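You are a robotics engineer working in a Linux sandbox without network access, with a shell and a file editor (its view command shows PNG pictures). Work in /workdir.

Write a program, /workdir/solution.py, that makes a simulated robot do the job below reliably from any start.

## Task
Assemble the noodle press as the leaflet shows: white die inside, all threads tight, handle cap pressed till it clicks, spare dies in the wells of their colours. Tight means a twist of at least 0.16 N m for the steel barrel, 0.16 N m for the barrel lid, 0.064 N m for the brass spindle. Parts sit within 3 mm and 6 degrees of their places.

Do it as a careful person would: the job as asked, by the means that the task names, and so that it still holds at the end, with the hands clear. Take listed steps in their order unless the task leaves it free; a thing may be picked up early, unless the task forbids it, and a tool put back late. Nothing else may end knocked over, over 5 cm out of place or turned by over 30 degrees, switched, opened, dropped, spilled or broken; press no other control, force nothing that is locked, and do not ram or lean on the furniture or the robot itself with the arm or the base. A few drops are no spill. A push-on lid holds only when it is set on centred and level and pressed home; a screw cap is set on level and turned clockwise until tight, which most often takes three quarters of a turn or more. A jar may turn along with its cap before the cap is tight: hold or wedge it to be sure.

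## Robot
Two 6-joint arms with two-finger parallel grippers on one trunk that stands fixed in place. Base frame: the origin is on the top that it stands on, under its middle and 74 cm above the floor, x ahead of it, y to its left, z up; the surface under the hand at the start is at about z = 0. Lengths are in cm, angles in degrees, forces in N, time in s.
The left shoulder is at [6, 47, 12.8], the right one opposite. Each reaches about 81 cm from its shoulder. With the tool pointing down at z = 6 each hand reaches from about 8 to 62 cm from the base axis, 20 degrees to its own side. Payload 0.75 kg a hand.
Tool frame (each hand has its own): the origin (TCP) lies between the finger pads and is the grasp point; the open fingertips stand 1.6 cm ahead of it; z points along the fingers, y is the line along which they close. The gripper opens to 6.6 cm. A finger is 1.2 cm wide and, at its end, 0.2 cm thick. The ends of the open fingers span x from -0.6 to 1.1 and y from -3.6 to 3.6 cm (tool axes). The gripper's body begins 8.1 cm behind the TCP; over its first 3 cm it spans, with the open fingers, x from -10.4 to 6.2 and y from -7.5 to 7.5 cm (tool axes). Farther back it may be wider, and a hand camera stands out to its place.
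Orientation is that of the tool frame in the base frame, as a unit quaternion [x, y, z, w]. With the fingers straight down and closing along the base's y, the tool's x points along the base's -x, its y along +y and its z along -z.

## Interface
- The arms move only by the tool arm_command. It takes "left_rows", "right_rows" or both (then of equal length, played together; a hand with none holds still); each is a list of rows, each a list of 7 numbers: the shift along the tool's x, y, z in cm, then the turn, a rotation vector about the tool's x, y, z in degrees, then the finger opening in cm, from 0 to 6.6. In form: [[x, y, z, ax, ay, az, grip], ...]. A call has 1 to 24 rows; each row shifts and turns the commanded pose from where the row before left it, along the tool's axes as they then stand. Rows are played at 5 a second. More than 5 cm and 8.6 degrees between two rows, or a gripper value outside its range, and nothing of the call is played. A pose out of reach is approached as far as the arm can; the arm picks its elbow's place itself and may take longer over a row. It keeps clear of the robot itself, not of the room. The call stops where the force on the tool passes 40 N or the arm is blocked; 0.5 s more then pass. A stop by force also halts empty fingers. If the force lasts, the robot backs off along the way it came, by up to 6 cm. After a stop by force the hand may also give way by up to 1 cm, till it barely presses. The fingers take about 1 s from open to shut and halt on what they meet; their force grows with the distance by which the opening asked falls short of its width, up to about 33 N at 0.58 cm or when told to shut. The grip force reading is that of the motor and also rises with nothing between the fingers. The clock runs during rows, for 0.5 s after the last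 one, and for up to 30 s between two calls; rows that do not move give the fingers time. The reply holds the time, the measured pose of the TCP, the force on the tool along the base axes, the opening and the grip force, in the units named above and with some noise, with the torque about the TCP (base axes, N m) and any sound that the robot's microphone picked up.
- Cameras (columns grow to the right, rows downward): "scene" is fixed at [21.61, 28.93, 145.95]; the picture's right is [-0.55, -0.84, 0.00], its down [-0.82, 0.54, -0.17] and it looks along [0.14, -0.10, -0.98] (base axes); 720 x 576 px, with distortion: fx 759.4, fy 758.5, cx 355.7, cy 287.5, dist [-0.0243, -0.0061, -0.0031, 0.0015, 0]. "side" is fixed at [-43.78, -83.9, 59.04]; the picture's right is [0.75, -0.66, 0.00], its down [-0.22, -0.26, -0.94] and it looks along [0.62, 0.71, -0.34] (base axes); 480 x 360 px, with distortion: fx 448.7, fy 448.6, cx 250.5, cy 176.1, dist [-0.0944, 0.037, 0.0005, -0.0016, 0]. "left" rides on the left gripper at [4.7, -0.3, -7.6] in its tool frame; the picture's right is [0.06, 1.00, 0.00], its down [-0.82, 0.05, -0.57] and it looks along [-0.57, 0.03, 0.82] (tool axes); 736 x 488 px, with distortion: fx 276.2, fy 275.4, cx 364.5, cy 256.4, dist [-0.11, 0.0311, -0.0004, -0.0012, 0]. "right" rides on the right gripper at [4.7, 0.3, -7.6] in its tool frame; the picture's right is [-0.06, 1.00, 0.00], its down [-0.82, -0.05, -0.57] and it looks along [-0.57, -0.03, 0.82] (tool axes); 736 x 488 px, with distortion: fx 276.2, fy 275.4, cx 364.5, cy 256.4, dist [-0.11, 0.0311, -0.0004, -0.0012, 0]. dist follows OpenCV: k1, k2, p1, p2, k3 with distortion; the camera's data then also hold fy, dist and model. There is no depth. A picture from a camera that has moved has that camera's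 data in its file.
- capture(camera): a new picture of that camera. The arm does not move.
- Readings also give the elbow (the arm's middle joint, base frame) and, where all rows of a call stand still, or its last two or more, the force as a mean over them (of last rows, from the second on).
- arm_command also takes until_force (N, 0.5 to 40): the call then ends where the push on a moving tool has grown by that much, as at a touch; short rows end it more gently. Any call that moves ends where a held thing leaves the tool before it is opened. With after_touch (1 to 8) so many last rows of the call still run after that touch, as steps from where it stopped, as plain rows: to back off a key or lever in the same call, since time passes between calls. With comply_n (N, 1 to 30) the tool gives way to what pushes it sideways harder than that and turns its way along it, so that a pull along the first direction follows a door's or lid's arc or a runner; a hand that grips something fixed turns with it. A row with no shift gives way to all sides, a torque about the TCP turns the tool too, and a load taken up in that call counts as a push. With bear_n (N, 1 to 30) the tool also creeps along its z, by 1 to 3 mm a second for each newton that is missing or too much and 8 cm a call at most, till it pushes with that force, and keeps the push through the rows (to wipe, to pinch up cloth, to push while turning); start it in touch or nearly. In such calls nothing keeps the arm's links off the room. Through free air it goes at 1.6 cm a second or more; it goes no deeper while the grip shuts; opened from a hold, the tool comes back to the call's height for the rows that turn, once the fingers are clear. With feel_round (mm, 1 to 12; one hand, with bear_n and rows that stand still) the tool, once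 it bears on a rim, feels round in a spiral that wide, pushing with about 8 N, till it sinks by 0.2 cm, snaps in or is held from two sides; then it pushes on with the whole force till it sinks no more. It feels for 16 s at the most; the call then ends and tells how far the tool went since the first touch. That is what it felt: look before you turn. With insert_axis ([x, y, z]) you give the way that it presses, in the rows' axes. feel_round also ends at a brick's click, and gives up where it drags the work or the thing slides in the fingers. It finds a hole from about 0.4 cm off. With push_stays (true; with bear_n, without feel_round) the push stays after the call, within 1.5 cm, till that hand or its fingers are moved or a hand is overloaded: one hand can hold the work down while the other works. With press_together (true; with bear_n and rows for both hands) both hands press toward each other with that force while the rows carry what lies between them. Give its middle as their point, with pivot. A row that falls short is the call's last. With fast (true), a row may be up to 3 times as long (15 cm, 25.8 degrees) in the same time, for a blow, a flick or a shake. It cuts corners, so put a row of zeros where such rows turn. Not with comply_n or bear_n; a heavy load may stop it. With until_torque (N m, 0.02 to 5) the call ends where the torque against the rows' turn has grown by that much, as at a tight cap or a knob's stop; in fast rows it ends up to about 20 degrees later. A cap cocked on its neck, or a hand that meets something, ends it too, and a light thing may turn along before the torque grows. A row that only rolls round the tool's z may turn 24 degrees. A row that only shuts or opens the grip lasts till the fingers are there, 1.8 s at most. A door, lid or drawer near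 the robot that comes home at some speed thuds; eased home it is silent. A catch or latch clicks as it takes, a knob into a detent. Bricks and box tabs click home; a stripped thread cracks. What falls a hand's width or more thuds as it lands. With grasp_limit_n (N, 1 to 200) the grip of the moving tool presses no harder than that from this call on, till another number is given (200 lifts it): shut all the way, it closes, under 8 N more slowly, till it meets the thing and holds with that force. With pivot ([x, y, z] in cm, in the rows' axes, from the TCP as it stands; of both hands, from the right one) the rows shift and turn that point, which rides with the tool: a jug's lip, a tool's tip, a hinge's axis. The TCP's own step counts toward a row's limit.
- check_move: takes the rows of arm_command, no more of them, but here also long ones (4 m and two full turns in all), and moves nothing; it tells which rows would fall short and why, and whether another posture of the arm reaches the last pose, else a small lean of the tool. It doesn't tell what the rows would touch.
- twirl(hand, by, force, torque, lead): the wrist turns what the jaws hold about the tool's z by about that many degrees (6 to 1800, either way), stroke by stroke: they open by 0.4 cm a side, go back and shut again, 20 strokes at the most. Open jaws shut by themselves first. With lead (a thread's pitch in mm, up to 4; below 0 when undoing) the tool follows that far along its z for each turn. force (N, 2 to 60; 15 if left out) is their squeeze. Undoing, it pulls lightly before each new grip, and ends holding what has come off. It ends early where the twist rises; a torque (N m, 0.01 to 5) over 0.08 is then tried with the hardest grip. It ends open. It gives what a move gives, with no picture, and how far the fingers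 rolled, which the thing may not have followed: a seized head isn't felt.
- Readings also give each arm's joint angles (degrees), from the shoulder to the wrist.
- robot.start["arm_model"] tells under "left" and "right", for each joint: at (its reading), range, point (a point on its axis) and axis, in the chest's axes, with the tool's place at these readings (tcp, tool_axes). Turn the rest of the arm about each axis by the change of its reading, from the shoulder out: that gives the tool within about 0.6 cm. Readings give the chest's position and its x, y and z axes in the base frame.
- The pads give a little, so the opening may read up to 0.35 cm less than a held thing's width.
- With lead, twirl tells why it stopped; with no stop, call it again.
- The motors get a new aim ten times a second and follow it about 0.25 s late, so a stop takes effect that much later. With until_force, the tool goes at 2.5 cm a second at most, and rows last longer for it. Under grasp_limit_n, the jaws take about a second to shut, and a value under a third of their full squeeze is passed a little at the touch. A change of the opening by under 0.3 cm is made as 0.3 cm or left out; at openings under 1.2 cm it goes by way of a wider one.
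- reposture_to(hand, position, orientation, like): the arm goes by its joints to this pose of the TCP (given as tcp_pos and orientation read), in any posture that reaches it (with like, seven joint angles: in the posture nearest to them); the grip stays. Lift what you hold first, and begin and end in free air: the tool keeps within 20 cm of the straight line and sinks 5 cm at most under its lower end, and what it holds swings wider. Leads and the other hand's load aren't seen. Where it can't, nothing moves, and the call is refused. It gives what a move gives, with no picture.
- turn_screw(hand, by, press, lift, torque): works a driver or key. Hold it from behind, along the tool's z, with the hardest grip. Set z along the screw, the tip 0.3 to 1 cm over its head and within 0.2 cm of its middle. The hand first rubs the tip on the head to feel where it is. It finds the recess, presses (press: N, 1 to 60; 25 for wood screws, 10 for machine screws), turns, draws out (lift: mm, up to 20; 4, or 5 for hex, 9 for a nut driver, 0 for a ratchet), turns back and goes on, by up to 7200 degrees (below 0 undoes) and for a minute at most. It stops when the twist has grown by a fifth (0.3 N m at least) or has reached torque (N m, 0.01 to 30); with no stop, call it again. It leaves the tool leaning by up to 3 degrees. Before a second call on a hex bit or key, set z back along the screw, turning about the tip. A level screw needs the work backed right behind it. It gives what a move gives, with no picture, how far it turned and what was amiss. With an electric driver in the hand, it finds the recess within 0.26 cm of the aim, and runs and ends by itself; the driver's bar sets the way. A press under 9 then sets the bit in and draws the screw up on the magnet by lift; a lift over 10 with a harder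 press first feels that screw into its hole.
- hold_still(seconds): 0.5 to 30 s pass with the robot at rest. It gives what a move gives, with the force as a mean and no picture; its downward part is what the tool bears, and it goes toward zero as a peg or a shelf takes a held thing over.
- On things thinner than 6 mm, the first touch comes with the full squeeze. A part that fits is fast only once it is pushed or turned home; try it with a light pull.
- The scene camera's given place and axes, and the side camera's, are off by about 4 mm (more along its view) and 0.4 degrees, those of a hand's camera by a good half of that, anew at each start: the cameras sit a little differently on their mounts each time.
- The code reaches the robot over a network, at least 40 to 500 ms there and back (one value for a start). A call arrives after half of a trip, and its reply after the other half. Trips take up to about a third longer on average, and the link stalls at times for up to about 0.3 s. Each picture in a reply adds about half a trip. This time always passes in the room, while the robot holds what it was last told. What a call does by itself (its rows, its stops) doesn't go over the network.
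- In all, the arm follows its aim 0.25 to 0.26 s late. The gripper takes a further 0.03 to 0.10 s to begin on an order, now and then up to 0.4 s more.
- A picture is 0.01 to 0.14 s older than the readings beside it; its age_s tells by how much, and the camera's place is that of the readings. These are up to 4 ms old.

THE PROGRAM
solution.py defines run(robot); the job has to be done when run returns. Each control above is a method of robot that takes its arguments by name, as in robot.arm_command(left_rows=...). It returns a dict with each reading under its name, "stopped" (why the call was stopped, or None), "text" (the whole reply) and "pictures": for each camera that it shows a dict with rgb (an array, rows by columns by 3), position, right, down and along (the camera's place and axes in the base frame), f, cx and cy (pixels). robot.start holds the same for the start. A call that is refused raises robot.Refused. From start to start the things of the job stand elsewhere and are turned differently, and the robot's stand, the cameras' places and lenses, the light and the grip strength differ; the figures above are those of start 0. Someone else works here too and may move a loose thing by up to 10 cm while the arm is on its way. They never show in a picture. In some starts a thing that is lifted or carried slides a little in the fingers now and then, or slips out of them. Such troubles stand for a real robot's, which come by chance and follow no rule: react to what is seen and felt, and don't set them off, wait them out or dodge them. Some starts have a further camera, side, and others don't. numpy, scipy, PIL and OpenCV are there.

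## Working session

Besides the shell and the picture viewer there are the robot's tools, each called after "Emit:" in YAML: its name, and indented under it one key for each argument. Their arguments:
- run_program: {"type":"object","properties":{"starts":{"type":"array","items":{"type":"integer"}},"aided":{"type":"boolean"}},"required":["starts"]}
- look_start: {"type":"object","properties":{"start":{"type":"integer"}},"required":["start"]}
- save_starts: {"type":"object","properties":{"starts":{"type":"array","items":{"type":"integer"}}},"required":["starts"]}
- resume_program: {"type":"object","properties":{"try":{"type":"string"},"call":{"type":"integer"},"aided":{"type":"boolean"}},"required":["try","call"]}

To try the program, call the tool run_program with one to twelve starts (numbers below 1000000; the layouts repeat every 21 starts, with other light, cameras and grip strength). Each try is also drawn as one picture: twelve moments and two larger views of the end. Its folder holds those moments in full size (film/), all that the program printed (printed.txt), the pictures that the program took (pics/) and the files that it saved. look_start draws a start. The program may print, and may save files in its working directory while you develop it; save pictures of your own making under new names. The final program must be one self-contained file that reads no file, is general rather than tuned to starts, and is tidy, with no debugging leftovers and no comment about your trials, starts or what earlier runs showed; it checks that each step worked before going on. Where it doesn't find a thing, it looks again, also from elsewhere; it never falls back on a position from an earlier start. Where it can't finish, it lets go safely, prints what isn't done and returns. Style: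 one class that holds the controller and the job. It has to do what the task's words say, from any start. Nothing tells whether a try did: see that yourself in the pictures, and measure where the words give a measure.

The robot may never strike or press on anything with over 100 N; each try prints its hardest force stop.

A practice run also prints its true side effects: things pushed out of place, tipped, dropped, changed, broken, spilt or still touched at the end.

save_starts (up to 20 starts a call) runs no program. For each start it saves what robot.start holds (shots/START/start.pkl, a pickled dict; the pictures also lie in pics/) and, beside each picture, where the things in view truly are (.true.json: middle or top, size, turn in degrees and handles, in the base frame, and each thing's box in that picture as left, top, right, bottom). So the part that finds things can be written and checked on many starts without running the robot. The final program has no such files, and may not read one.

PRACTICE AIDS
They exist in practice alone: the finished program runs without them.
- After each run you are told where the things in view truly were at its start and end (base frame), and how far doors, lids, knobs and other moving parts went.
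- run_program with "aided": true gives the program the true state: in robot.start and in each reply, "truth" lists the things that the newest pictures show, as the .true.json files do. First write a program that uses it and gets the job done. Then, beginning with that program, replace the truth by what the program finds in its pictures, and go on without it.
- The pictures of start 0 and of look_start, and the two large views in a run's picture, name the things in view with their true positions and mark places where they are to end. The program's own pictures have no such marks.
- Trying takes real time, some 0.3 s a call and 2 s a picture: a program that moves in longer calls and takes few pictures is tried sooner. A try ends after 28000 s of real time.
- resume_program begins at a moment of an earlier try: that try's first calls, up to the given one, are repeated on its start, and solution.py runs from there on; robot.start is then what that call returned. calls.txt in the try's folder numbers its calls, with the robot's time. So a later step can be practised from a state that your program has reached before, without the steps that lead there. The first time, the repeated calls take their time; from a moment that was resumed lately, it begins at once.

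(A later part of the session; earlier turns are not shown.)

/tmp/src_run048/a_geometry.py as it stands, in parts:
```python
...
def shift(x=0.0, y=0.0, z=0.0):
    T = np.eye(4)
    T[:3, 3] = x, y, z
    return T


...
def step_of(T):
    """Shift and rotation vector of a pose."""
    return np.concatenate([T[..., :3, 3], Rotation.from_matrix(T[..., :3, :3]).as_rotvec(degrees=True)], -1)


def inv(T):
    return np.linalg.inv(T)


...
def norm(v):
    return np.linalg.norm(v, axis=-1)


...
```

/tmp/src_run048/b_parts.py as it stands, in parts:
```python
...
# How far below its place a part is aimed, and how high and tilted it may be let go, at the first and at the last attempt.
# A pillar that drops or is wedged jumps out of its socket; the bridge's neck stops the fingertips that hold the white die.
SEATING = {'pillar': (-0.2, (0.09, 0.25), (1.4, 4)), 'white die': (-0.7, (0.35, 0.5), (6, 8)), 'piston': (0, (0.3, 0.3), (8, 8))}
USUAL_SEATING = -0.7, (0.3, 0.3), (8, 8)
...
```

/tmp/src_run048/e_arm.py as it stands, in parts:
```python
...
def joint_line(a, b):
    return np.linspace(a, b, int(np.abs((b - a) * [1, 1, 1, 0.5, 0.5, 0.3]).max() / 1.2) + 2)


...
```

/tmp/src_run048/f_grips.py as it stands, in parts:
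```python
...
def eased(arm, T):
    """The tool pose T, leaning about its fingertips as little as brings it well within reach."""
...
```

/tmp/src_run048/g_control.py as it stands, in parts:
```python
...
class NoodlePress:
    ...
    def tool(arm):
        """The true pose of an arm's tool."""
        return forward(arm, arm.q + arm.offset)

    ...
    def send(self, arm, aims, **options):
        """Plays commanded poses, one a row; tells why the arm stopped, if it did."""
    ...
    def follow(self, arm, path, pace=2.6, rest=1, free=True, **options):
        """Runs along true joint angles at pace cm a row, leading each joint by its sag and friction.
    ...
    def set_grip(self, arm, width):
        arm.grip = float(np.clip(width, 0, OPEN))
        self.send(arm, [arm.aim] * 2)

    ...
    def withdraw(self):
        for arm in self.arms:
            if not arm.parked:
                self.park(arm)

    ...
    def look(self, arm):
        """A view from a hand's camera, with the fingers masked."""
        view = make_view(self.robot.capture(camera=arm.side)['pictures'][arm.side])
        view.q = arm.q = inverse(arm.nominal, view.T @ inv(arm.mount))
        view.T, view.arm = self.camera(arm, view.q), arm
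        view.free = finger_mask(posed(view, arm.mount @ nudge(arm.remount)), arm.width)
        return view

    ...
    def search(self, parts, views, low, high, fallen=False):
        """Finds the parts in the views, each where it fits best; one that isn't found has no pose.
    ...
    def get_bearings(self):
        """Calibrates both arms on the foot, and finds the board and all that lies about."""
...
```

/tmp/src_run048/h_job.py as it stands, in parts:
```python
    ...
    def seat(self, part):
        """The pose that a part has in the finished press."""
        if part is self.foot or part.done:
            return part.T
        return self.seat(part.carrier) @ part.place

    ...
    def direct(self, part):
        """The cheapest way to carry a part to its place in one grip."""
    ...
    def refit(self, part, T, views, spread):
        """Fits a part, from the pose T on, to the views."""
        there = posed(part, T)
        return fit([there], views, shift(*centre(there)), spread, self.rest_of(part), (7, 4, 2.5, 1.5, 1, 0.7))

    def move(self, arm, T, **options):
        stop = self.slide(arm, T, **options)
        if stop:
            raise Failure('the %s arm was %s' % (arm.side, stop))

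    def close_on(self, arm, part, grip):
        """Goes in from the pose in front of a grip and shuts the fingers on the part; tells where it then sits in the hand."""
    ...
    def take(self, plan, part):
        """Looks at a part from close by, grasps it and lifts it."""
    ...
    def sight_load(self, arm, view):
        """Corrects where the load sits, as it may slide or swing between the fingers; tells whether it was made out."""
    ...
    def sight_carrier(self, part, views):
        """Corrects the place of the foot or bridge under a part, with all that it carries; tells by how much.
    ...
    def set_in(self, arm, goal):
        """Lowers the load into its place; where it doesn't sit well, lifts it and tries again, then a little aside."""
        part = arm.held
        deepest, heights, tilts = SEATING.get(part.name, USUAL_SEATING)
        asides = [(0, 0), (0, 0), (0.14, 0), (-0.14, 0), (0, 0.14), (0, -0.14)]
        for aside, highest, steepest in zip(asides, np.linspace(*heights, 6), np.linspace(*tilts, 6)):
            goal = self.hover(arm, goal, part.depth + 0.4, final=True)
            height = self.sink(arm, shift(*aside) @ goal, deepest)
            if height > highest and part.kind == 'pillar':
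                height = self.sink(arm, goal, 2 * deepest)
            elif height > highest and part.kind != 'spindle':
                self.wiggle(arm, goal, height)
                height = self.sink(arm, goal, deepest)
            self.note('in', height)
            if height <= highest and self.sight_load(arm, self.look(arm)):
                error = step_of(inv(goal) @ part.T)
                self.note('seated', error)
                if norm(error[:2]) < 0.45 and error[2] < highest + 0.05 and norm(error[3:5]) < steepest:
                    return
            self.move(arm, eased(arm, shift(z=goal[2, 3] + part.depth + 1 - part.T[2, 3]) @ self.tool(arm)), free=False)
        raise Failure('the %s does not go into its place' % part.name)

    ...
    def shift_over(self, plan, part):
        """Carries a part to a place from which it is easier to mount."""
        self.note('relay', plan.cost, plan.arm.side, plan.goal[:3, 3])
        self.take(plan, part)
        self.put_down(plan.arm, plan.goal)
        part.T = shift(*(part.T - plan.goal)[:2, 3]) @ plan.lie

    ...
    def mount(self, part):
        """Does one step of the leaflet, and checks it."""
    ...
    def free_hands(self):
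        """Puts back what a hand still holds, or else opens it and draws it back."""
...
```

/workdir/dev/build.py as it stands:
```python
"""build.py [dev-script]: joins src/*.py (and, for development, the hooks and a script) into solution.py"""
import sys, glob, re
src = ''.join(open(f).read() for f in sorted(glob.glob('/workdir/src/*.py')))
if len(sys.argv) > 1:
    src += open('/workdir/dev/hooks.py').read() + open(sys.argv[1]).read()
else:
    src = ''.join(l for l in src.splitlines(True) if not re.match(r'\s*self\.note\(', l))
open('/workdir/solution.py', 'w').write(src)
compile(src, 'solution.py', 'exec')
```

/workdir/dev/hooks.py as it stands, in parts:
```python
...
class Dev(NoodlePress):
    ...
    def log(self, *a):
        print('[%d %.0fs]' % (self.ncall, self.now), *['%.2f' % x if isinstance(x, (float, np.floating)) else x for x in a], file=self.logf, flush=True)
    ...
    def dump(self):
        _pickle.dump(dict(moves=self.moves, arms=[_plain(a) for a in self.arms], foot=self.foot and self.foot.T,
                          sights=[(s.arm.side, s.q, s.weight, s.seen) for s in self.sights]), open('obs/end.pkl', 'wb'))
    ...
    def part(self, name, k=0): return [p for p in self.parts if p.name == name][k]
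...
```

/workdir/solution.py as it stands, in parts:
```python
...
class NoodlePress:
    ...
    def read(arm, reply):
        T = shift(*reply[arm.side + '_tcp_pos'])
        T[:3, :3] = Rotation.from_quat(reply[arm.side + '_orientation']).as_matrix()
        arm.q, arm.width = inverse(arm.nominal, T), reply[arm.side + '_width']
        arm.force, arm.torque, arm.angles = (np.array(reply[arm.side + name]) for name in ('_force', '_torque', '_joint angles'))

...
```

```bash
cd /workdir; sed -n 1,75p src/e_arm.py; python3 - <<'E'
import re,glob,numpy as np
for run in ('046','047'):
    R=[]
    for f in glob.glob('runs/%s_*/log.txt'%run):
        for l in open(f,errors='ignore'):
            m=re.search(r'TRIAL (\w) \[(.*?)\] (\S+) open (\S+) (\S+) back (\S+) (\S+) (\S+)',l)
            if m: R.append((m[1],np.array(m[2].split(),float),float(m[3]),float(m[6]),float(m[7]),m[8]))
    for mode in 'ABCD':
        r=[x for x in R if x[0]==mode]
        if r:
            print(run,mode,len(r),'lost',sum(x[3]<0.35 for x in r),'foot jolt>0.12',sum(x[4]>0.12 for x in r),'z',np.percentile([x[1][2] for x in r],[10,50,90]),'tilt',np.percentile([np.hypot(*x[1][3:5]) for x in r],[10,50,90]).round(1),'F',np.percentile([x[2] for x in r],[10,50,90]))
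            for x in r:
                if x[3]<0.35: print('    ',x[1:])
E
```

```text
# ---------------------------------------------------------------- arm and hand

OPEN = 6.6
TIPS = 1.6              # how far the fingertips stand ahead of the TCP
LOWEST = np.array([-130, -60, 11, -100, 14, -168])
HIGHEST = np.array([130, 77, 152, 100, 120, 168])
STIFFNESS = np.array([43, 265, 227, 10.4, 37, 10.4]) * 100 * np.radians(1) ** 2     # N cm a degree, for each degree

# How far an arm's joints, its camera's mount and its base may be off what is read.
DOUBTS = (2, 1.5, 1.5, 4, 4, 4), (0.13, 0.13, 0.28, 0.2, 0.2, 0.2), (0.25, 0.25, 0.2, 0.4, 0.4, 0.01)

# Corners of a shut finger, on the side of +y.
FINGER = np.array([(-0.3, 0, 1.6), (0.9, 0, 1.6), (-0.3, 0.3, 1.6), (0.9, 0.3, 1.6),
                   (-2.8, 0, -5.5), (2.8, 0, -5.5), (-2.8, 4.2, -5.5), (2.8, 4.2, -5.5),
                   (-2.8, 0, -8.1), (2.8, 0, -8.1), (-2.8, 4.2, -8.1), (2.8, 4.2, -8.1)])


def links(arm, q):
    """Poses of elbow, wrist and tool at the joint angles q."""
    q = np.moveaxis(q, -1, 0)
    elbow = arm.root @ rz(q[0]) @ ry(q[1]) @ shift(z=arm.lengths[0])
    wrist = elbow @ ry(q[2]) @ shift(z=arm.lengths[1])
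    return elbow, wrist, wrist @ rz(q[3]) @ ry(q[4]) @ rz(q[5]) @ shift(z=arm.lengths[2])


def forward(arm, q):
    return links(arm, q)[2]


def inverse(arm, T):
    """Joint angles of a tool pose, with the elbow up; a pose out of reach gets a straight arm."""
    upper, fore, hand = arm.lengths
    T = inv(arm.root) @ T
    way = T[..., :3, 3] - hand * T[..., :3, 2]
    elbow = np.arccos(np.clip((norm(way) ** 2 - upper ** 2 - fore ** 2) / (2 * upper * fore), -1, 1))
    lift = np.arctan2(norm(way[..., :2]), way[..., 2]) - np.arctan2(fore * np.sin(elbow), upper + fore * np.cos(elbow))
    rest = ry(-np.degrees(lift + elbow)) @ rz(-heading(way)) @ T
    return np.degrees(np.stack([np.radians(heading(way)), lift, elbow, np.arctan2(rest[..., 1, 2], rest[..., 0, 2]),
                                np.arccos(np.clip(rest[..., 2, 2], -1, 1)),
                                np.arctan2(rest[..., 2, 1], -rest[..., 2, 0])], -1))


def bend(arm, T):
    """The elbow's angle as it is read at a true tool pose; the straighter it is, the less the tool keeps its height."""
    return inverse(arm, T)[..., 2] - arm.offset[2]


def strain(arm, T):
    """How awkward a true tool pose is for the arm; infinite where it is out of reach."""
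    q = inverse(arm, T) - arm.offset
    room = np.minimum(q - LOWEST, HIGHEST - q)
    cost = (np.maximum(1 - room / [20, 10, 16, 60, 20, 40], 0) ** 2).sum(-1)
    return np.where((room > 0).all(-1), cost, np.inf)


def block(corner, other, spacing):
    return np.array(list(product(*[np.linspace(a, b, int(np.ceil(abs(b - a) / spacing)) + 1)
                                   for a, b in zip(corner, other)])))


def hand_balls(width):
    """Balls (x, y, z, radius) that fill the hand, in the tool frame, with a margin that grows from the tips back."""
    finger = []
    for z in (1.5, 1.1, 0.5, -0.3, -1.3, -2.5, -4, -5.5, -7):
        low, high, thick = (np.interp(-z, [-TIPS, 5.5], FINGER[rows, axis]) for rows, axis in (([0, 4], 0), ([1, 5], 0), ([2, 6], 1)))
        radius = min(thick / 2, TIPS - z, 1.0)
        for x, y in product(np.linspace(low + radius, high - radius, 3), (radius, thick - radius)):
            finger.append((x, y + width / 2, z, radius))
    body = np.vstack([block((-2.2, -4.2, -9.4), (2.2, 4.2, -12), 2.2), block((-9.1, -1.2, -9.6), (-4, 1.2, -12), 2.6),
                      block((4.9, -0.8, -7.6), (4.9, 0.8, -9), 2), [(0, -6.5, -9.4), (0, 6.5, -9.4)]])
    wrist = [(0, 0, z, 3.8) for z in (-14, -17, -20)]
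    balls = np.vstack([finger, np.array(finger) * [1, -1, 1, 1], np.c_[body, np.full(len(body), 1.4)], wrist])
    balls[:, 3] += np.clip(0.05 * (1 - balls[:, 2]), 0, 0.5)
046 A 71 lost 1 foot jolt>0.12 0 z [-0.02  0.02  0.07] tilt [0.1 0.2 1.7] F [-1.4  3.5  7.1]
     (array([ 0.08,  0.01,  0.06,  0.82, -2.75,  0.46]), 1.2, 0.33, 0.04, '-')
046 B 70 lost 0 foot jolt>0.12 0 z [-0.01  0.03  0.11] tilt [0.2 0.4 1.2] F [-2.21 -0.55  2.84]
046 C 69 lost 1 foot jolt>0.12 0 z [-0.02  0.02  0.11] tilt [0.1 0.2 1.6] F [-1.5  2.6  6.4]
     (array([-0.01,  0.04,  0.2 , -0.1 ,  3.36,  0.16]), -0.1, 0.2, 0.03, '-')
046 D 37 lost 4 foot jolt>0.12 0 z [0.12 0.22 0.3 ] tilt [0.1 0.2 0.8] F [-2.44 -1.4  -0.04]
     (array([-0.07,  0.03,  0.22, -0.32,  0.12, -0.06]), -2.2, 0.21, 0.06, '-')
     (array([-0.03,  0.03,  0.3 , -0.21, -0.05, -0.03]), -0.7, 0.27, 0.09, '-')
     (array([ 0.02,  0.  ,  0.26, -0.21, -1.27, -0.08]), 0.2, 0.25, 0.02, '-')
     (array([-0.07, -0.1 ,  0.3 ,  0.08, -0.15,  0.03]), -1.4, 0.27, 0.01, '-')
047 B 205 lost 2 foot jolt>0.12 0 z [-0.01  0.03  0.07] tilt [0.1 0.4 1.1] F [-2.16 -0.3   3.7 ]
     (array([-0.04, -0.02,  0.  , -0.01,  1.13,  0.16]), -1.4, 0.17, 0.01, '-')
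     (array([-0.03, -0.05,  0.07, -0.46,  1.72,  0.12]), -2.4, 0.16, 0.04, '-')
```

```bash
cd /workdir; sed -n 76,105p src/e_arm.py
```

```text
    return balls


def finger_mask(view, width):
    """Which pixels of a hand's camera, posed in the tool frame, are free of the fingers."""
    free = np.ones(view.free.shape, np.uint8)
    for side in (-1, 1):
        points = (FINGER + [0, width / 2, 0]) * [1, side, 1]
        points = np.vstack([np.linspace(a, b, 16) for a, b in product(points[:4], points[4:])])
        local = apply(inv(view.T), points)
        uv = pixels(view, points[norm(local[:, :2]) < 3 * local[:, 2]])
        cv2.fillConvexPoly(free, cv2.convexHull(uv.astype(np.int32)), 0)
    return cv2.erode(free, np.ones((5, 5), np.uint8))


def trail(q, play):
    """How far the joints' aims have to lead their angles; play runs from -1 to 1 with the way each joint turns."""
    load = 43 * np.sin(np.radians(q[1])) + 30 * np.sin(np.radians(q[1] + q[2]))
    sag = np.array([0, 0.79 - 0.0272 * load, 0, 0, 0, 0])
    return sag + play * np.array([0.15, 0.37 + 0.0139 * load, 0.41, 0.24, 0.26, 0.22])


def joint_line(a, b):
    return np.linspace(a, b, int(np.abs((b - a) * [1, 1, 1, 0.5, 0.5, 0.3]).max() / 1.2) + 2)


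def straight_line(arm, A, B):
    step = step_of(inv(A) @ B)
    count = int(max(norm(step[:3]) / 0.5, norm(step[3:]) / 2)) + 2
    return inverse(arm, np.array([A @ nudge(share * step) for share in np.linspace(0, 1, count)]))
```

```bash
cd /workdir; cat > dev/x20.py <<'E'
SEATING['pillar'] = (-0.1, (0.3, 0.3), (4, 4))
class Exp(Dev):
    def seen(self, arm, part):
        v = [self.look(arm)]; before = self.foot.T
        self.sight_carrier(part, v); f = self.refit(part, self.seat(part), v, (0.3, 0.3, 0.3, 5, 5, 3))
        return f.score, norm((self.seat(part) - before @ part.place)[:2, 3])
    def series(self, part):
        self.at_hand = part
        plan = self.direct(part)
        if plan.cost > 1.6:
            relay = self.relay(part)
            if relay.cost < plan.cost: self.shift_over(relay, part); plan = self.direct(part)
        self.take(plan, part); arm, grip = plan.arm, plan.grip
        turn = inv(self.seat(part)) @ plan.goal
        while True:
            self.left_to_do -= 1
            self.set_in(arm, self.seat(part) @ turn)
            e = step_of(inv(self.seat(part) @ turn) @ part.T); self.heard = ''
            q, T0, limit = arm.q + arm.offset, self.tool(arm), (1, 2)[self.left_to_do % 2]
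            self.send(arm, [arm.aim] * 3, grasp_limit_n=limit)
            stop = self.follow(arm, joint_line(q, q + [0, 0.6, 0, 0, 0, 0]), pace=0.2, free=False)
            arm.hold = inv(self.tool(arm)) @ self.seat(part) @ turn
            self.sight_load(arm, self.look(arm)); e2 = step_of(inv(self.seat(part) @ turn) @ part.T)
            moved = (self.tool(arm) - T0)[:3, 3]; w = arm.width
            arm.held = None; self.set_grip(arm, grip.opening)
            self.move(arm, eased(arm, self.tool(arm) @ shift(z=-4.5)), grasp_limit_n=200)
            s2, m2 = self.seen(arm, part)
            self.log('TRIAL', limit, e, e2, moved, w, 'back', s2, m2, self.heard or '-', stop)
            if s2 < 0.35:
                self.log('GONE'); part.T = None; return
            part.T = self.seat(part) @ turn
            if self.left_to_do <= 0: return
            arm.source = part.T; arm.hold, arm.held = self.close_on(arm, part, grip), part
            self.move(arm, eased(arm, shift(z=3) @ self.tool(arm)))
def run(robot):
    d = Exp(robot); d.tag = ''; d.left_to_do = 36
    try:
        d.get_bearings(); d.mount(d.parts[0]); d.parts[2].place = d.parts[1].place
        for k in (1, 2):
            try:
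                if d.left_to_do > 0: d.series(d.parts[k])
            except Failure as t:
                d.log('SERIES ENDED', t); d.parts[k].set_on = False; d.free_hands(); d.parts[k].T = None; break
        d.withdraw()
    except Exception: d.log(_tb.format_exc()); print('CRASH')
    finally:
        d.dump(); print('real %.0f robot %.0f calls %d' % (_time.time() - d.t0, d.now, d.ncall))
E
python3 dev/build.py dev/x20.py
```

```text
(no output)
```

Emit:
run_program:
  starts: [21028,21009,42007,42009,42003,42006]

```text
start 21028: the program ran to its end; ended at 780 s after 390 calls; force stops 0; side effects: none; picture: runs/049_start21028/film.png
truly, at the start (base frame, cm): noodle bowl middle [43.0, 25.6, 3.3], turned -177.0 degrees; steel pillar middle [45.5, 43.4, 3.5], turned 84.0 degrees; steel pillar middle [29.7, 22.4, 4.7], turned -57.0 degrees; press bridge middle [40.5, 35.8, 2.1], turned 0.0 degrees; white noodle die middle [25.6, 35.2, 2.0], turned -74.0 degrees; red noodle die middle [36.7, -29.4, 2.0], turned -111.0 degrees; green noodle die middle [52.7, -17.8, 1.5], turned -109.0 degrees; yellow noodle die middle [28.3, -32.5, 2.0], turned -104.0 degrees; orange piston middle [16.2, 34.6, 2.6], turned -114.0 degrees; cross handle middle [46.9, -28.4, 1.8], turned -6.0 degrees; steel barrel middle [17.7, 18.0, 4.1], turned 98.0 degrees; barrel lid middle [32.5, -21.8, 2.4], turned 93.0 degrees; brass spindle middle [34.8, -14.3, 2.5], turned 88.0 degrees; handle cap middle [25.8, -25.2, 2.0], turned -87.0 degrees; press foot middle [39.1, 3.8, 2.6], turned -90.0 degrees; pastry board middle [34.5, 3.8, 1.7], turned -90.0 degrees
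truly, at the end (base frame, cm): noodle bowl middle [42.1, 3.7, 4.7], turned 16.0 degrees; steel pillar middle [41.7, -2.7, 6.5], turned 0.0 degrees; steel pillar middle [37.1, -7.2, 3.2], turned 6.0 degrees; press bridge middle [40.5, 35.8, 2.1], turned 0.0 degrees; white noodle die middle [25.6, 35.2, 2.0], turned -74.0 degrees; red noodle die middle [36.7, -29.4, 2.0], turned -111.0 degrees; green noodle die middle [52.8, -17.8, 1.5], turned -109.0 degrees; yellow noodle die middle [28.3, -32.5, 2.0], turned -104.0 degrees; orange piston middle [16.1, 34.6, 2.6], turned -116.0 degrees; cross handle middle [46.9, -28.4, 1.8], turned -6.0 degrees; steel barrel middle [17.7, 18.0, 4.1], turned 98.0 degrees; barrel lid middle [32.5, -21.8, 2.4], turned 93.0 degrees; brass spindle middle [34.7, -12.6, 2.5], turned 90.0 degrees; handle cap middle [25.8, -25.2, 2.0], turned -87.0 degrees; yellow t-shirt middle [31.6, -46.1, 1.2], its own corners (two of the hem, then the upper outer ends) [[19.1, -39.1, 0.2], [20.4, -38.7, 1.2], [29.2, -47.2, 1.6], [29.7, -48.8, 0.5]], the middle of its top edge [21.9, -53.3, 0.9], 25% lying open; noodle press leaflet middle [61.9, 33.8, 13.3], turned -90.0 degrees
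real 1463 robot 780 calls 390

start 21009: the program ran to its end; ended at 513 s after 266 calls; force stops 0; side effects: none; picture: runs/049_start21009/film.png
truly, at the start (base frame, cm): noodle bowl middle [40.6, 27.3, 3.3], turned 174.0 degrees; steel pillar middle [31.5, 24.8, 4.7], turned -90.0 degrees; steel pillar middle [48.5, 40.6, 4.7], turned -15.0 degrees; press bridge middle [36.7, 44.1, 2.1], turned 52.0 degrees; white noodle die middle [16.8, 36.2, 1.7], turned 122.0 degrees; red noodle die middle [23.0, 10.3, 2.0], turned -58.0 degrees; green noodle die middle [30.6, -15.8, 2.0], turned 24.0 degrees; yellow noodle die middle [49.8, -7.0, 2.0], turned -173.0 degrees; orange piston middle [25.9, 31.3, 3.1], turned -89.0 degrees; cross handle middle [26.3, -23.0, 1.8], turned -167.0 degrees; steel barrel middle [19.5, 23.0, 4.1], turned 172.0 degrees; barrel lid middle [22.5, 2.7, 2.4], turned 83.0 degrees; brass spindle middle [34.5, -5.2, 2.5], turned -7.0 degrees; handle cap middle [36.6, -24.0, 2.0], turned -180.0 degrees; press foot middle [39.1, 8.8, 2.6], turned -90.0 degrees; pastry board middle [34.5, 8.8, 1.7], turned -90.0 degrees
truly, at the end (base frame, cm): noodle bowl middle [42.2, 8.9, 4.7], turned -30.0 degrees; steel pillar middle [43.3, -13.5, 2.1], turned -180.0 degrees; steel pillar middle [38.6, 1.1, 3.5], turned -143.0 degrees; press bridge middle [36.7, 44.1, 2.1], turned 52.0 degrees; white noodle die middle [16.7, 36.2, 1.7], turned 121.0 degrees; red noodle die middle [23.0, 10.3, 2.0], turned -58.0 degrees; green noodle die middle [30.6, -15.8, 2.0], turned 24.0 degrees; yellow noodle die middle [49.8, -7.0, 2.0], turned -173.0 degrees; orange piston middle [25.9, 31.3, 3.1], turned -89.0 degrees; cross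 handle middle [26.3, -23.0, 1.8], turned -167.0 degrees; steel barrel middle [19.5, 23.0, 4.1], turned 172.0 degrees; barrel lid middle [22.5, 2.7, 2.4], turned 83.0 degrees; brass spindle middle [34.5, -4.9, 2.5], turned 73.0 degrees; handle cap middle [36.6, -24.0, 2.0], turned -180.0 degrees; yellow t-shirt middle [31.6, -41.1, 1.2], its own corners (two of the hem, then the upper outer ends) [[19.1, -34.1, 0.2], [20.4, -33.7, 1.2], [29.2, -42.2, 1.6], [29.7, -43.8, 0.5]], the middle of its top edge [21.9, -48.3, 0.9], 25% lying open; noodle press leaflet middle [61.9, 38.8, 13.3], turned -90.0 degrees
real 846 robot 513 calls 266

start 42007: the program ran to its end; ended at 602 s after 346 calls; force stops 0; side effects: none; picture: runs/049_start42007/film.png
truly, at the start (base frame, cm): noodle bowl middle [43.0, 25.6, 3.3], turned -177.0 degrees; steel pillar middle [45.5, 43.4, 3.5], turned 84.0 degrees; steel pillar middle [29.7, 22.4, 4.7], turned -57.0 degrees; press bridge middle [40.5, 35.8, 2.1], turned 0.0 degrees; white noodle die middle [25.6, 35.2, 2.0], turned -74.0 degrees; red noodle die middle [36.7, -29.4, 2.0], turned -111.0 degrees; green noodle die middle [52.7, -17.8, 1.5], turned -109.0 degrees; yellow noodle die middle [28.3, -32.5, 2.0], turned -104.0 degrees; orange piston middle [16.2, 34.6, 2.6], turned -114.0 degrees; cross handle middle [46.9, -28.4, 1.8], turned -6.0 degrees; steel barrel middle [17.7, 18.0, 4.1], turned 98.0 degrees; barrel lid middle [32.5, -21.8, 2.4], turned 93.0 degrees; brass spindle middle [34.8, -14.3, 2.5], turned 88.0 degrees; handle cap middle [25.8, -25.2, 2.0], turned -87.0 degrees; press foot middle [39.1, 3.8, 2.6], turned -90.0 degrees; pastry board middle [34.5, 3.8, 1.7], turned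 -90.0 degrees
truly, at the end (base frame, cm): noodle bowl middle [41.9, 3.9, 4.7], turned -150.0 degrees; steel pillar middle [37.2, -21.6, 2.1], turned -155.0 degrees; steel pillar middle [45.0, -9.7, 2.1], turned -169.0 degrees; press bridge middle [40.5, 35.8, 2.1], turned 0.0 degrees; white noodle die middle [25.6, 35.2, 2.0], turned -74.0 degrees; red noodle die middle [36.7, -29.4, 2.0], turned -111.0 degrees; green noodle die middle [52.8, -17.8, 1.5], turned -109.0 degrees; yellow noodle die middle [28.3, -32.5, 2.0], turned -104.0 degrees; orange piston middle [16.1, 34.6, 2.6], turned -116.0 degrees; cross handle middle [46.9, -28.3, 1.8], turned -6.0 degrees; steel barrel middle [17.7, 18.0, 4.1], turned 98.0 degrees; barrel lid middle [32.3, -22.0, 2.4], turned 92.0 degrees; brass spindle middle [34.5, -13.0, 2.5], turned 86.0 degrees; handle cap middle [25.8, -25.2, 2.0], turned -87.0 degrees; yellow t-shirt middle [31.6, -46.1, 1.2], its own corners (two of the hem, then the upper outer ends) [[19.1, -39.1, 0.2], [20.4, -38.7, 1.2], [29.2, -47.2, 1.6], [29.7, -48.8, 0.5]], the middle of its top edge [21.9, -53.3, 0.9], 25% lying open; noodle press leaflet middle [61.9, 33.8, 13.3], turned -90.0 degrees
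real 1123 robot 602 calls 346

start 42009: the program ran to its end; ended at 525 s after 265 calls; force stops 0; side effects: none; picture: runs/049_start42009/film.png
truly, at the start (base frame, cm): noodle bowl middle [40.6, 27.3, 3.3], turned 174.0 degrees; steel pillar middle [31.5, 24.8, 4.7], turned -90.0 degrees; steel pillar middle [48.5, 40.6, 4.7], turned -15.0 degrees; press bridge middle [36.7, 44.1, 2.1], turned 52.0 degrees; white noodle die middle [16.8, 36.2, 1.7], turned 122.0 degrees; red noodle die middle [23.0, 10.3, 2.0], turned -58.0 degrees; green noodle die middle [30.6, -15.8, 2.0], turned 24.0 degrees; yellow noodle die middle [49.8, -7.0, 2.0], turned -173.0 degrees; orange piston middle [25.9, 31.3, 3.1], turned -89.0 degrees; cross handle middle [26.3, -23.0, 1.8], turned -167.0 degrees; steel barrel middle [19.5, 23.0, 4.1], turned 172.0 degrees; barrel lid middle [22.5, 2.7, 2.4], turned 83.0 degrees; brass spindle middle [34.5, -5.2, 2.5], turned -7.0 degrees; handle cap middle [36.6, -24.0, 2.0], turned -180.0 degrees; press foot middle [39.1, 8.8, 2.6], turned -90.0 degrees; pastry board middle [34.5, 8.8, 1.7], turned -90.0 degrees
truly, at the end (base frame, cm): noodle bowl middle [42.1, 8.9, 4.7], turned 100.0 degrees; steel pillar middle [31.5, 24.8, 4.7], turned -90.0 degrees; steel pillar middle [44.8, -8.0, 2.1], turned -38.0 degrees; press bridge middle [36.7, 44.1, 2.1], turned 52.0 degrees; white noodle die middle [16.7, 36.2, 1.7], turned 121.0 degrees; red noodle die middle [23.0, 10.3, 2.0], turned -58.0 degrees; green noodle die middle [30.6, -15.8, 2.0], turned 24.0 degrees; yellow noodle die middle [49.8, -7.0, 2.0], turned -173.0 degrees; orange piston middle [25.9, 31.3, 3.1], turned -89.0 degrees; cross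 handle middle [26.3, -23.0, 1.8], turned -167.0 degrees; steel barrel middle [19.5, 23.0, 4.1], turned 172.0 degrees; barrel lid middle [22.5, 2.7, 2.4], turned 83.0 degrees; brass spindle middle [34.6, -4.9, 2.5], turned 73.0 degrees; handle cap middle [36.6, -24.0, 2.0], turned -180.0 degrees; yellow t-shirt middle [31.6, -41.1, 1.2], its own corners (two of the hem, then the upper outer ends) [[19.1, -34.1, 0.2], [20.4, -33.7, 1.2], [29.2, -42.2, 1.6], [29.7, -43.8, 0.5]], the middle of its top edge [21.9, -48.3, 0.9], 25% lying open; noodle press leaflet middle [61.9, 38.8, 13.3], turned -90.0 degrees
real 805 robot 525 calls 265

start 42003: the program ran to its end; ended at 1146 s after 726 calls; force stops 0; side effects: none; picture: runs/049_start42003/film.png
truly, at the start (base frame, cm): noodle bowl middle [43.5, 28.3, 3.3], turned -90.0 degrees; steel pillar middle [34.5, 22.5, 4.7], turned -13.0 degrees; steel pillar middle [33.7, 35.3, 4.7], turned 35.0 degrees; press bridge middle [42.2, 46.5, 2.0], turned -43.0 degrees; white noodle die middle [24.0, 44.0, 2.0], turned 91.0 degrees; red noodle die middle [30.7, -15.4, 2.0], turned 119.0 degrees; green noodle die middle [28.5, -8.1, 2.0], turned -101.0 degrees; yellow noodle die middle [24.7, 16.4, 2.0], turned 178.0 degrees; orange piston middle [15.1, 33.4, 1.9], turned -128.0 degrees; cross handle middle [46.3, -23.2, 1.8], turned -103.0 degrees; steel barrel middle [15.1, 21.5, 3.6], turned 106.0 degrees; barrel lid middle [45.0, -9.8, 2.4], turned -19.0 degrees; brass spindle middle [53.1, 13.4, 1.4], turned 14.0 degrees; handle cap middle [16.0, -7.1, 0.8], turned 61.0 degrees; press foot middle [39.1, 8.8, 2.6], turned -90.0 degrees; pastry board middle [34.5, 8.8, 1.7], turned -90.0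 degrees
truly, at the end (base frame, cm): noodle bowl middle [42.2, 8.9, 4.7], turned 124.0 degrees; steel pillar middle [34.5, 22.5, 4.7], turned -13.0 degrees; steel pillar middle [41.4, -6.2, 2.1], turned -74.0 degrees; press bridge middle [42.2, 46.6, 2.0], turned -42.0 degrees; white noodle die middle [24.0, 44.0, 2.0], turned 91.0 degrees; red noodle die middle [30.7, -15.4, 2.0], turned 119.0 degrees; green noodle die middle [28.5, -8.1, 2.0], turned -101.0 degrees; yellow noodle die middle [24.7, 16.4, 2.0], turned 178.0 degrees; orange piston middle [15.1, 33.4, 1.9], turned -128.0 degrees; cross handle middle [46.3, -23.2, 1.8], turned -103.0 degrees; steel barrel middle [15.1, 21.5, 3.6], turned 106.0 degrees; barrel lid middle [45.0, -9.8, 2.4], turned -19.0 degrees; brass spindle middle [53.1, 13.4, 1.4], turned 6.0 degrees; handle cap middle [16.0, -7.1, 0.8], turned 61.0 degrees; yellow t-shirt middle [31.6, -41.1, 1.2], its own corners (two of the hem, then the upper outer ends) [[19.1, -34.1, 0.2], [20.4, -33.7, 1.2], [29.2, -42.2, 1.6], [29.7, -43.8, 0.5]], the middle of its top edge [21.9, -48.3, 0.9], 25% lying open; noodle press leaflet middle [61.9, 38.8, 13.3], turned -90.0 degrees
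real 1923 robot 1146 calls 726

start 42006: the program ran to its end; ended at 612 s after 247 calls; force stops 0; side effects: none; picture: runs/049_start42006/film.png
truly, at the start (base frame, cm): noodle bowl middle [43.5, 28.3, 3.3], turned -90.0 degrees; steel pillar middle [36.9, 36.7, 4.7], turned 164.0 degrees; steel pillar middle [34.4, 31.1, 4.7], turned 78.0 degrees; press bridge middle [39.9, 48.3, 1.8], turned 52.0 degrees; white noodle die middle [26.8, 44.5, 2.0], turned 147.0 degrees; red noodle die middle [16.7, -5.7, 1.7], turned -161.0 degrees; green noodle die middle [38.1, -8.7, 2.0], turned -141.0 degrees; yellow noodle die middle [52.3, 0.9, 1.7], turned -18.0 degrees; orange piston middle [15.5, 27.8, 2.5], turned 20.0 degrees; cross handle middle [27.5, -8.8, 1.8], turned -16.0 degrees; steel barrel middle [23.3, 28.7, 4.1], turned -12.0 degrees; barrel lid middle [52.6, -11.9, 2.0], turned 92.0 degrees; brass spindle middle [24.3, -1.6, 2.5], turned -11.0 degrees; handle cap middle [39.6, -22.1, 2.0], turned -38.0 degrees; noodle press leaflet middle [61.9, 38.8, 13.3], turned -90.0 degrees; pastry board middle [34.5, 8.8, 1.7], turned -90.0 degrees
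truly, at the end (base frame, cm): noodle bowl middle [42.1, 8.8, 4.7], turned -37.0 degrees; steel pillar middle [42.0, 1.1, 6.2], turned -88.0 degrees; steel pillar middle [34.4, 31.1, 4.7], turned 78.0 degrees; press bridge middle [39.9, 48.3, 1.8], turned 52.0 degrees; white noodle die middle [26.8, 44.5, 2.0], turned 147.0 degrees; red noodle die middle [16.6, -5.7, 1.6], turned -162.0 degrees; green noodle die middle [38.1, -8.7, 2.0], turned -141.0 degrees; yellow noodle die middle [52.4, 0.9, 1.6], turned -16.0 degrees; orange piston middle [15.5, 27.8, 2.5], turned 20.0 degrees; cross handle middle [27.5, -8.8, 1.8], turned -16.0 degrees; steel barrel middle [23.3, 28.7, 4.1], turned -12.0 degrees; barrel lid middle [52.7, -11.9, 2.0], turned 92.0 degrees; brass spindle middle [24.3, -1.6, 2.5], turned -11.0 degrees; handle cap middle [39.6, -22.1, 2.0], turned -38.0 degrees; yellow t-shirt middle [31.6, -41.1, 1.2], its own corners (two of the hem, then the upper outer ends) [[19.1, -34.1, 0.2], [20.4, -33.7, 1.2], [29.2, -42.2, 1.6], [29.7, -43.8, 0.5]], the middle of its top edge [21.9, -48.3, 0.9], 25% lying open; noodle press leaflet middle [61.9, 38.8, 13.3], turned -90.0 degrees
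real 984 robot 612 calls 247
```

```bash
cd /workdir; for r in runs/049_*; do echo == $r $(grep -a -c TRIAL $r/log.txt); grep -a -E "TRIAL|GONE|SERIES" $r/log.txt | grep -a -B1 -E "GONE|SERIES" | cut -c1-200; done
```

```text
== runs/049_start21009 6
[164 356s] TRIAL 1 [-0.03  0.05  0.    0.13  1.56  0.11] [-0.13  0.05  0.12  0.09  5.93 -0.16] [ 0.14 -0.23  0.03] 1.74 back 0.17 0.21 - None
[164 356s] GONE
--
[265 508s] TRIAL 1 [ 0.25  0.    0.02  0.27 -0.91  0.04] [ 0.1  -0.    0.08  0.37  3.37  0.54] [ 0.11 -0.2   0.04] 1.77 back 0.20 0.16 thud None
[265 508s] GONE
== runs/049_start21028 9
[131 335s] TRIAL 2 [ 0.03 -0.02  0.    0.1  -0.42 -0.16] [ 0.09 -0.    0.22 -0.16 -3.04 -0.15] [-0.05  0.15 -0.41] 1.77 back 0.18 0.07 - None
[131 335s] GONE
--
[388 772s] TRIAL 2 [-0.21 -0.02 -0.06  0.07  0.96 -0.  ] [-0.04 -0.06  0.22 -0.1  -1.44  0.07] [-0.09  0.09 -0.27] 1.77 back 0.23 0.20 - None
[388 772s] GONE
== runs/049_start42003 24
[676 1060s] TRIAL 1 [-0.08 -0.03 -0.02 -0.1  -0.29 -0.1 ] [-0.01 -0.01  0.02 -0.23 -3.13  0.22] [ 0.1   0.1  -0.18] 1.75 back 0.44 0.02 - None
[722 1137s] SERIES ENDED the left arm was stopped in row 4 (left hand): the held thing left the tool; the commanded pose is now the measured one
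== runs/049_start42006 1
[143 404s] TRIAL 2 [ 0.03 -0.    0.02 -0.47 -0.64 -0.14] [ 0.01  0.07  0.01 -1.09 -0.61 -0.71] [-0.13  0.01 -0.12] 1.78 back 0.78 0.06 - None
[226 568s] SERIES ENDED the pillar does not go into its place
== runs/049_start42007 9
[156 331s] TRIAL 1 [-0.28  0.02 -0.02 -0.6   2.27  0.29] [ 0.01  0.05  0.16 -0.55 -1.01  0.41] [ 0.02 -0.01 -0.24] 1.76 back 0.30 0.04 - None
[156 331s] GONE
--
[344 595s] TRIAL 2 [-0.28  0.    0.01 -0.25  2.76  0.16] [ 0.07  0.05  0.32 -0.42 -0.6   0.33] [ 0.05  0.03 -0.05] 1.76 back 0.26 0.10 - None
[344 595s] GONE
== runs/049_start42009 6
[258 508s] TRIAL 1 [ 0.03  0.03  0.18  0.09  0.05 -0.09] [ 0.06 -0.03  0.21 -0.02  1.04 -0.04] [0.08 0.04 0.07] 1.77 back 0.66 0.09 - None
[262 516s] SERIES ENDED the fingers did not close on the pillar
```

```bash
cd /workdir; python3 - <<'E'
import re,glob,numpy as np
R=[];S={}
for run in ('046','047'):
    for f in glob.glob('runs/%s_*/log.txt'%run):
        for l in open(f,errors='ignore'):
            m=re.search(r'TRIAL (\w) \[(.*?)\] (\S+) open (\S+) (\S+) back (\S+) (\S+) (\S+)',l)
            if m: e=np.array(m[2].split(),float); R.append((e[2],np.hypot(*e[3:5]),float(m[6])<0.35))
            m=re.search(r'seated \[(.*?)\]',l)
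            if m and run=='047': e=np.array(m[1].split(),float); S.setdefault(f,[]).append((e[2],np.hypot(*e[3:5])))
for run in ('030','032','035','044','048'):
    for f in glob.glob('runs/%s_*/log.txt'%run):
        cur='';e=None
        for l in open(f,errors='ignore'):
            if 'MOUNT' in l: cur=l.split()[-1]; e=None
            m=re.search(r'seated \[(.*?)\]',l)
            if m and cur=='pillar': e=np.array(m[1].split(),float)
            m=re.search(r'sits pillar (\S+)',l)
            if m and e is not None: R.append((e[2],np.hypot(*e[3:5]),float(m[1])<0.4)); e=None
R=np.array(R); print(len(R))
zs=[-1,0.05,0.1,0.15,0.2,1]; ts=[0,0.6,0.9,1.2,1.6,2.2,9]
for a,b in zip(zs,zs[1:]):
    print('z<%.2f'%b, ['%d/%d'%(R[k,2].sum(),k.sum()) for c,d in zip(ts,ts[1:]) for k in [(R[:,0]>=a)&(R[:,0]<b)&(R[:,1]>=c)&(R[:,1]<d)]])
for f,s in S.items():
    s=np.array(s); print(f,len(s),((s[:,0]<0.14)&(s[:,1]<1.4)).mean().round(2),((s[:,0]<0.1)&(s[:,1]<1)).mean().round(2))
E
```

```text
575
z<0.05 ['0/274', '0/38', '2/30', '1/16', '1/10', '0/5']
z<0.10 ['0/94', '0/10', '0/3', '0/10', '1/5', '2/5']
z<0.15 ['1/18', '0/6', '0/4', '0/0', '0/1', '0/1']
z<0.20 ['2/11', '0/1', '0/0', '0/0', '0/2', '0/2']
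z<1.00 ['3/22', '0/1', '0/2', '1/3', '0/0', '1/1']
runs/047_start8104/log.txt 48 0.81 0.73
runs/047_start21009/log.txt 42 0.95 0.79
runs/047_start2050/log.txt 53 0.96 0.94
runs/047_start12145/log.txt 46 0.8 0.65
runs/047_start21028/log.txt 55 0.71 0.56
```

```bash
cd /workdir; python3 - <<'E'
def sub(f,a,b):
    s=open(f).read(); assert s.count(a)==1,(a,s.count(a)); open(f,'w').write(s.replace(a,b))
sub('src/b_parts.py',"(-0.2, (0.09, 0.25), (1.4, 4))","(-0.2, (0.06, 0.25), (0.9, 4))")
sub('src/b_parts.py',"# A pillar that drops or is wedged jumps out of its socket; the bridge's neck stops the fingertips that hold the white die.","# A pillar stands loose, so it has to rest squarely first; the bridge's neck stops the fingertips that hold the white die.")
sub('src/h_job.py',"np.linspace(*heights, 6), np.linspace(*tilts, 6)","np.geomspace(*heights, 6), np.geomspace(*tilts, 6)")
E
python3 dev/build.py; wc solution.py; python3 -m pyflakes solution.py 2>&1 | head; grep -n -E "note\(|open\(|pickle|truth|print\(|import " solution.py; awk 'length>130' solution.py | wc -l; python3 - <<'E'
import ast,re,collections
s=open('/workdir/solution.py').read(); t=ast.parse(s)
words=collections.Counter(re.findall(r'[A-Za-z_]\w*',re.sub(r'#.*','',re.sub(r'"""[\s\S]*?"""','',s))))
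defs=[n.name for n in ast.walk(t) if isinstance(n,(ast.FunctionDef,ast.ClassDef))]+[x.id for n in t.body if isinstance(n,ast.Assign) for x in ast.walk(n.targets[0]) if isinstance(x,ast.Name)]
print('unused',[d for d in defs if words[d]<2])
for f in ast.walk(t):
    if isinstance(f,ast.FunctionDef):
        st={x.id for x in ast.walk(f) if isinstance(x,ast.Name) and isinstance(x.ctx,ast.Store)}|{a.arg for a in f.args.args}
        ld={x.id for x in ast.walk(f) if isinstance(x,ast.Name) and isinstance(x.ctx,ast.Load)}
        if st-ld-{'_'}: print(f.name,st-ld-{'_'})
sa={x.attr for x in ast.walk(t) if isinstance(x,ast.Attribute) and isinstance(x.ctx,ast.Store)}|{k.arg for x in ast.walk(t) if isinstance(x,ast.Call) and getattr(x.func,'id','') in('Record','thing') for k in x.keywords}
la={x.attr for x in ast.walk(t) if isinstance(x,ast.Attribute) and isinstance(x.ctx,ast.Load)}
print('attrs never read',sa-la)
E
grep -n "#" solution.py | grep -v -- "-----" | cut -c1-170
```

```text
 1872 12163 95007 solution.py
python3.13: No module named pyflakes
5:from functools import cache
6:from itertools import product
7:from types import SimpleNamespace as Record
9:import cv2
10:import numpy as np
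11:from scipy.optimize import least_squares
12:from scipy.spatial.transform import Rotation
1801:                    print('While putting back: %s.' % trouble)
1856:                print('Trouble: %s.' % trouble)
1866:                print('Giving up: %s.' % trouble)
1868:        print('Not done: %s.' % ', '.join(undone) if undone else 'The press is assembled.')
6
unused ['run', '__init__']
obstacles {'elbow'}
attrs never read {None}
286:PLATE = 1.38            # height of the foot's plate
287:SPAN = 7.6              # from the press's axis to each pillar
293:# Each thread's lead, its turns, and the torque to be read at the end: what is asked and a margin for the wrist's friction.
296:# The leaflet's steps: a part and its colour, what carries it and its place on that,
297:# how much higher than that place it is set on, and how far it has to be lowered for that.
311:# How far below its place a part is aimed, and how high and tilted it may be let go, at the first and at the last attempt.
312:# A pillar stands loose, so it has to rest squarely first; the bridge's neck stops the fingertips that hold the white die.
316:# Each shape stands on its origin, the way up that it has in the press; the foot's origin is on the press's axis.
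347:# The range of each colour's hue, and the most saturation that each grey shows.
705:TIPS = 1.6              # how far the fingertips stand ahead of the TCP
708:STIFFNESS = np.array([43, 265, 227, 10.4, 37, 10.4]) * 100 * np.radians(1) ** 2     # N cm a degree, for each degree
710:# How far an arm's joints, its camera's mount and its base may be off what is read.
713:# Corners of a shut finger, on the side of +y.
957:                row = step_of(inv(T) @ A).round(2)      # the robot takes two decimals
1503:        while gaps([part], pads).min() < -0.38:     # the fingers have closed further, on a thinner place
```

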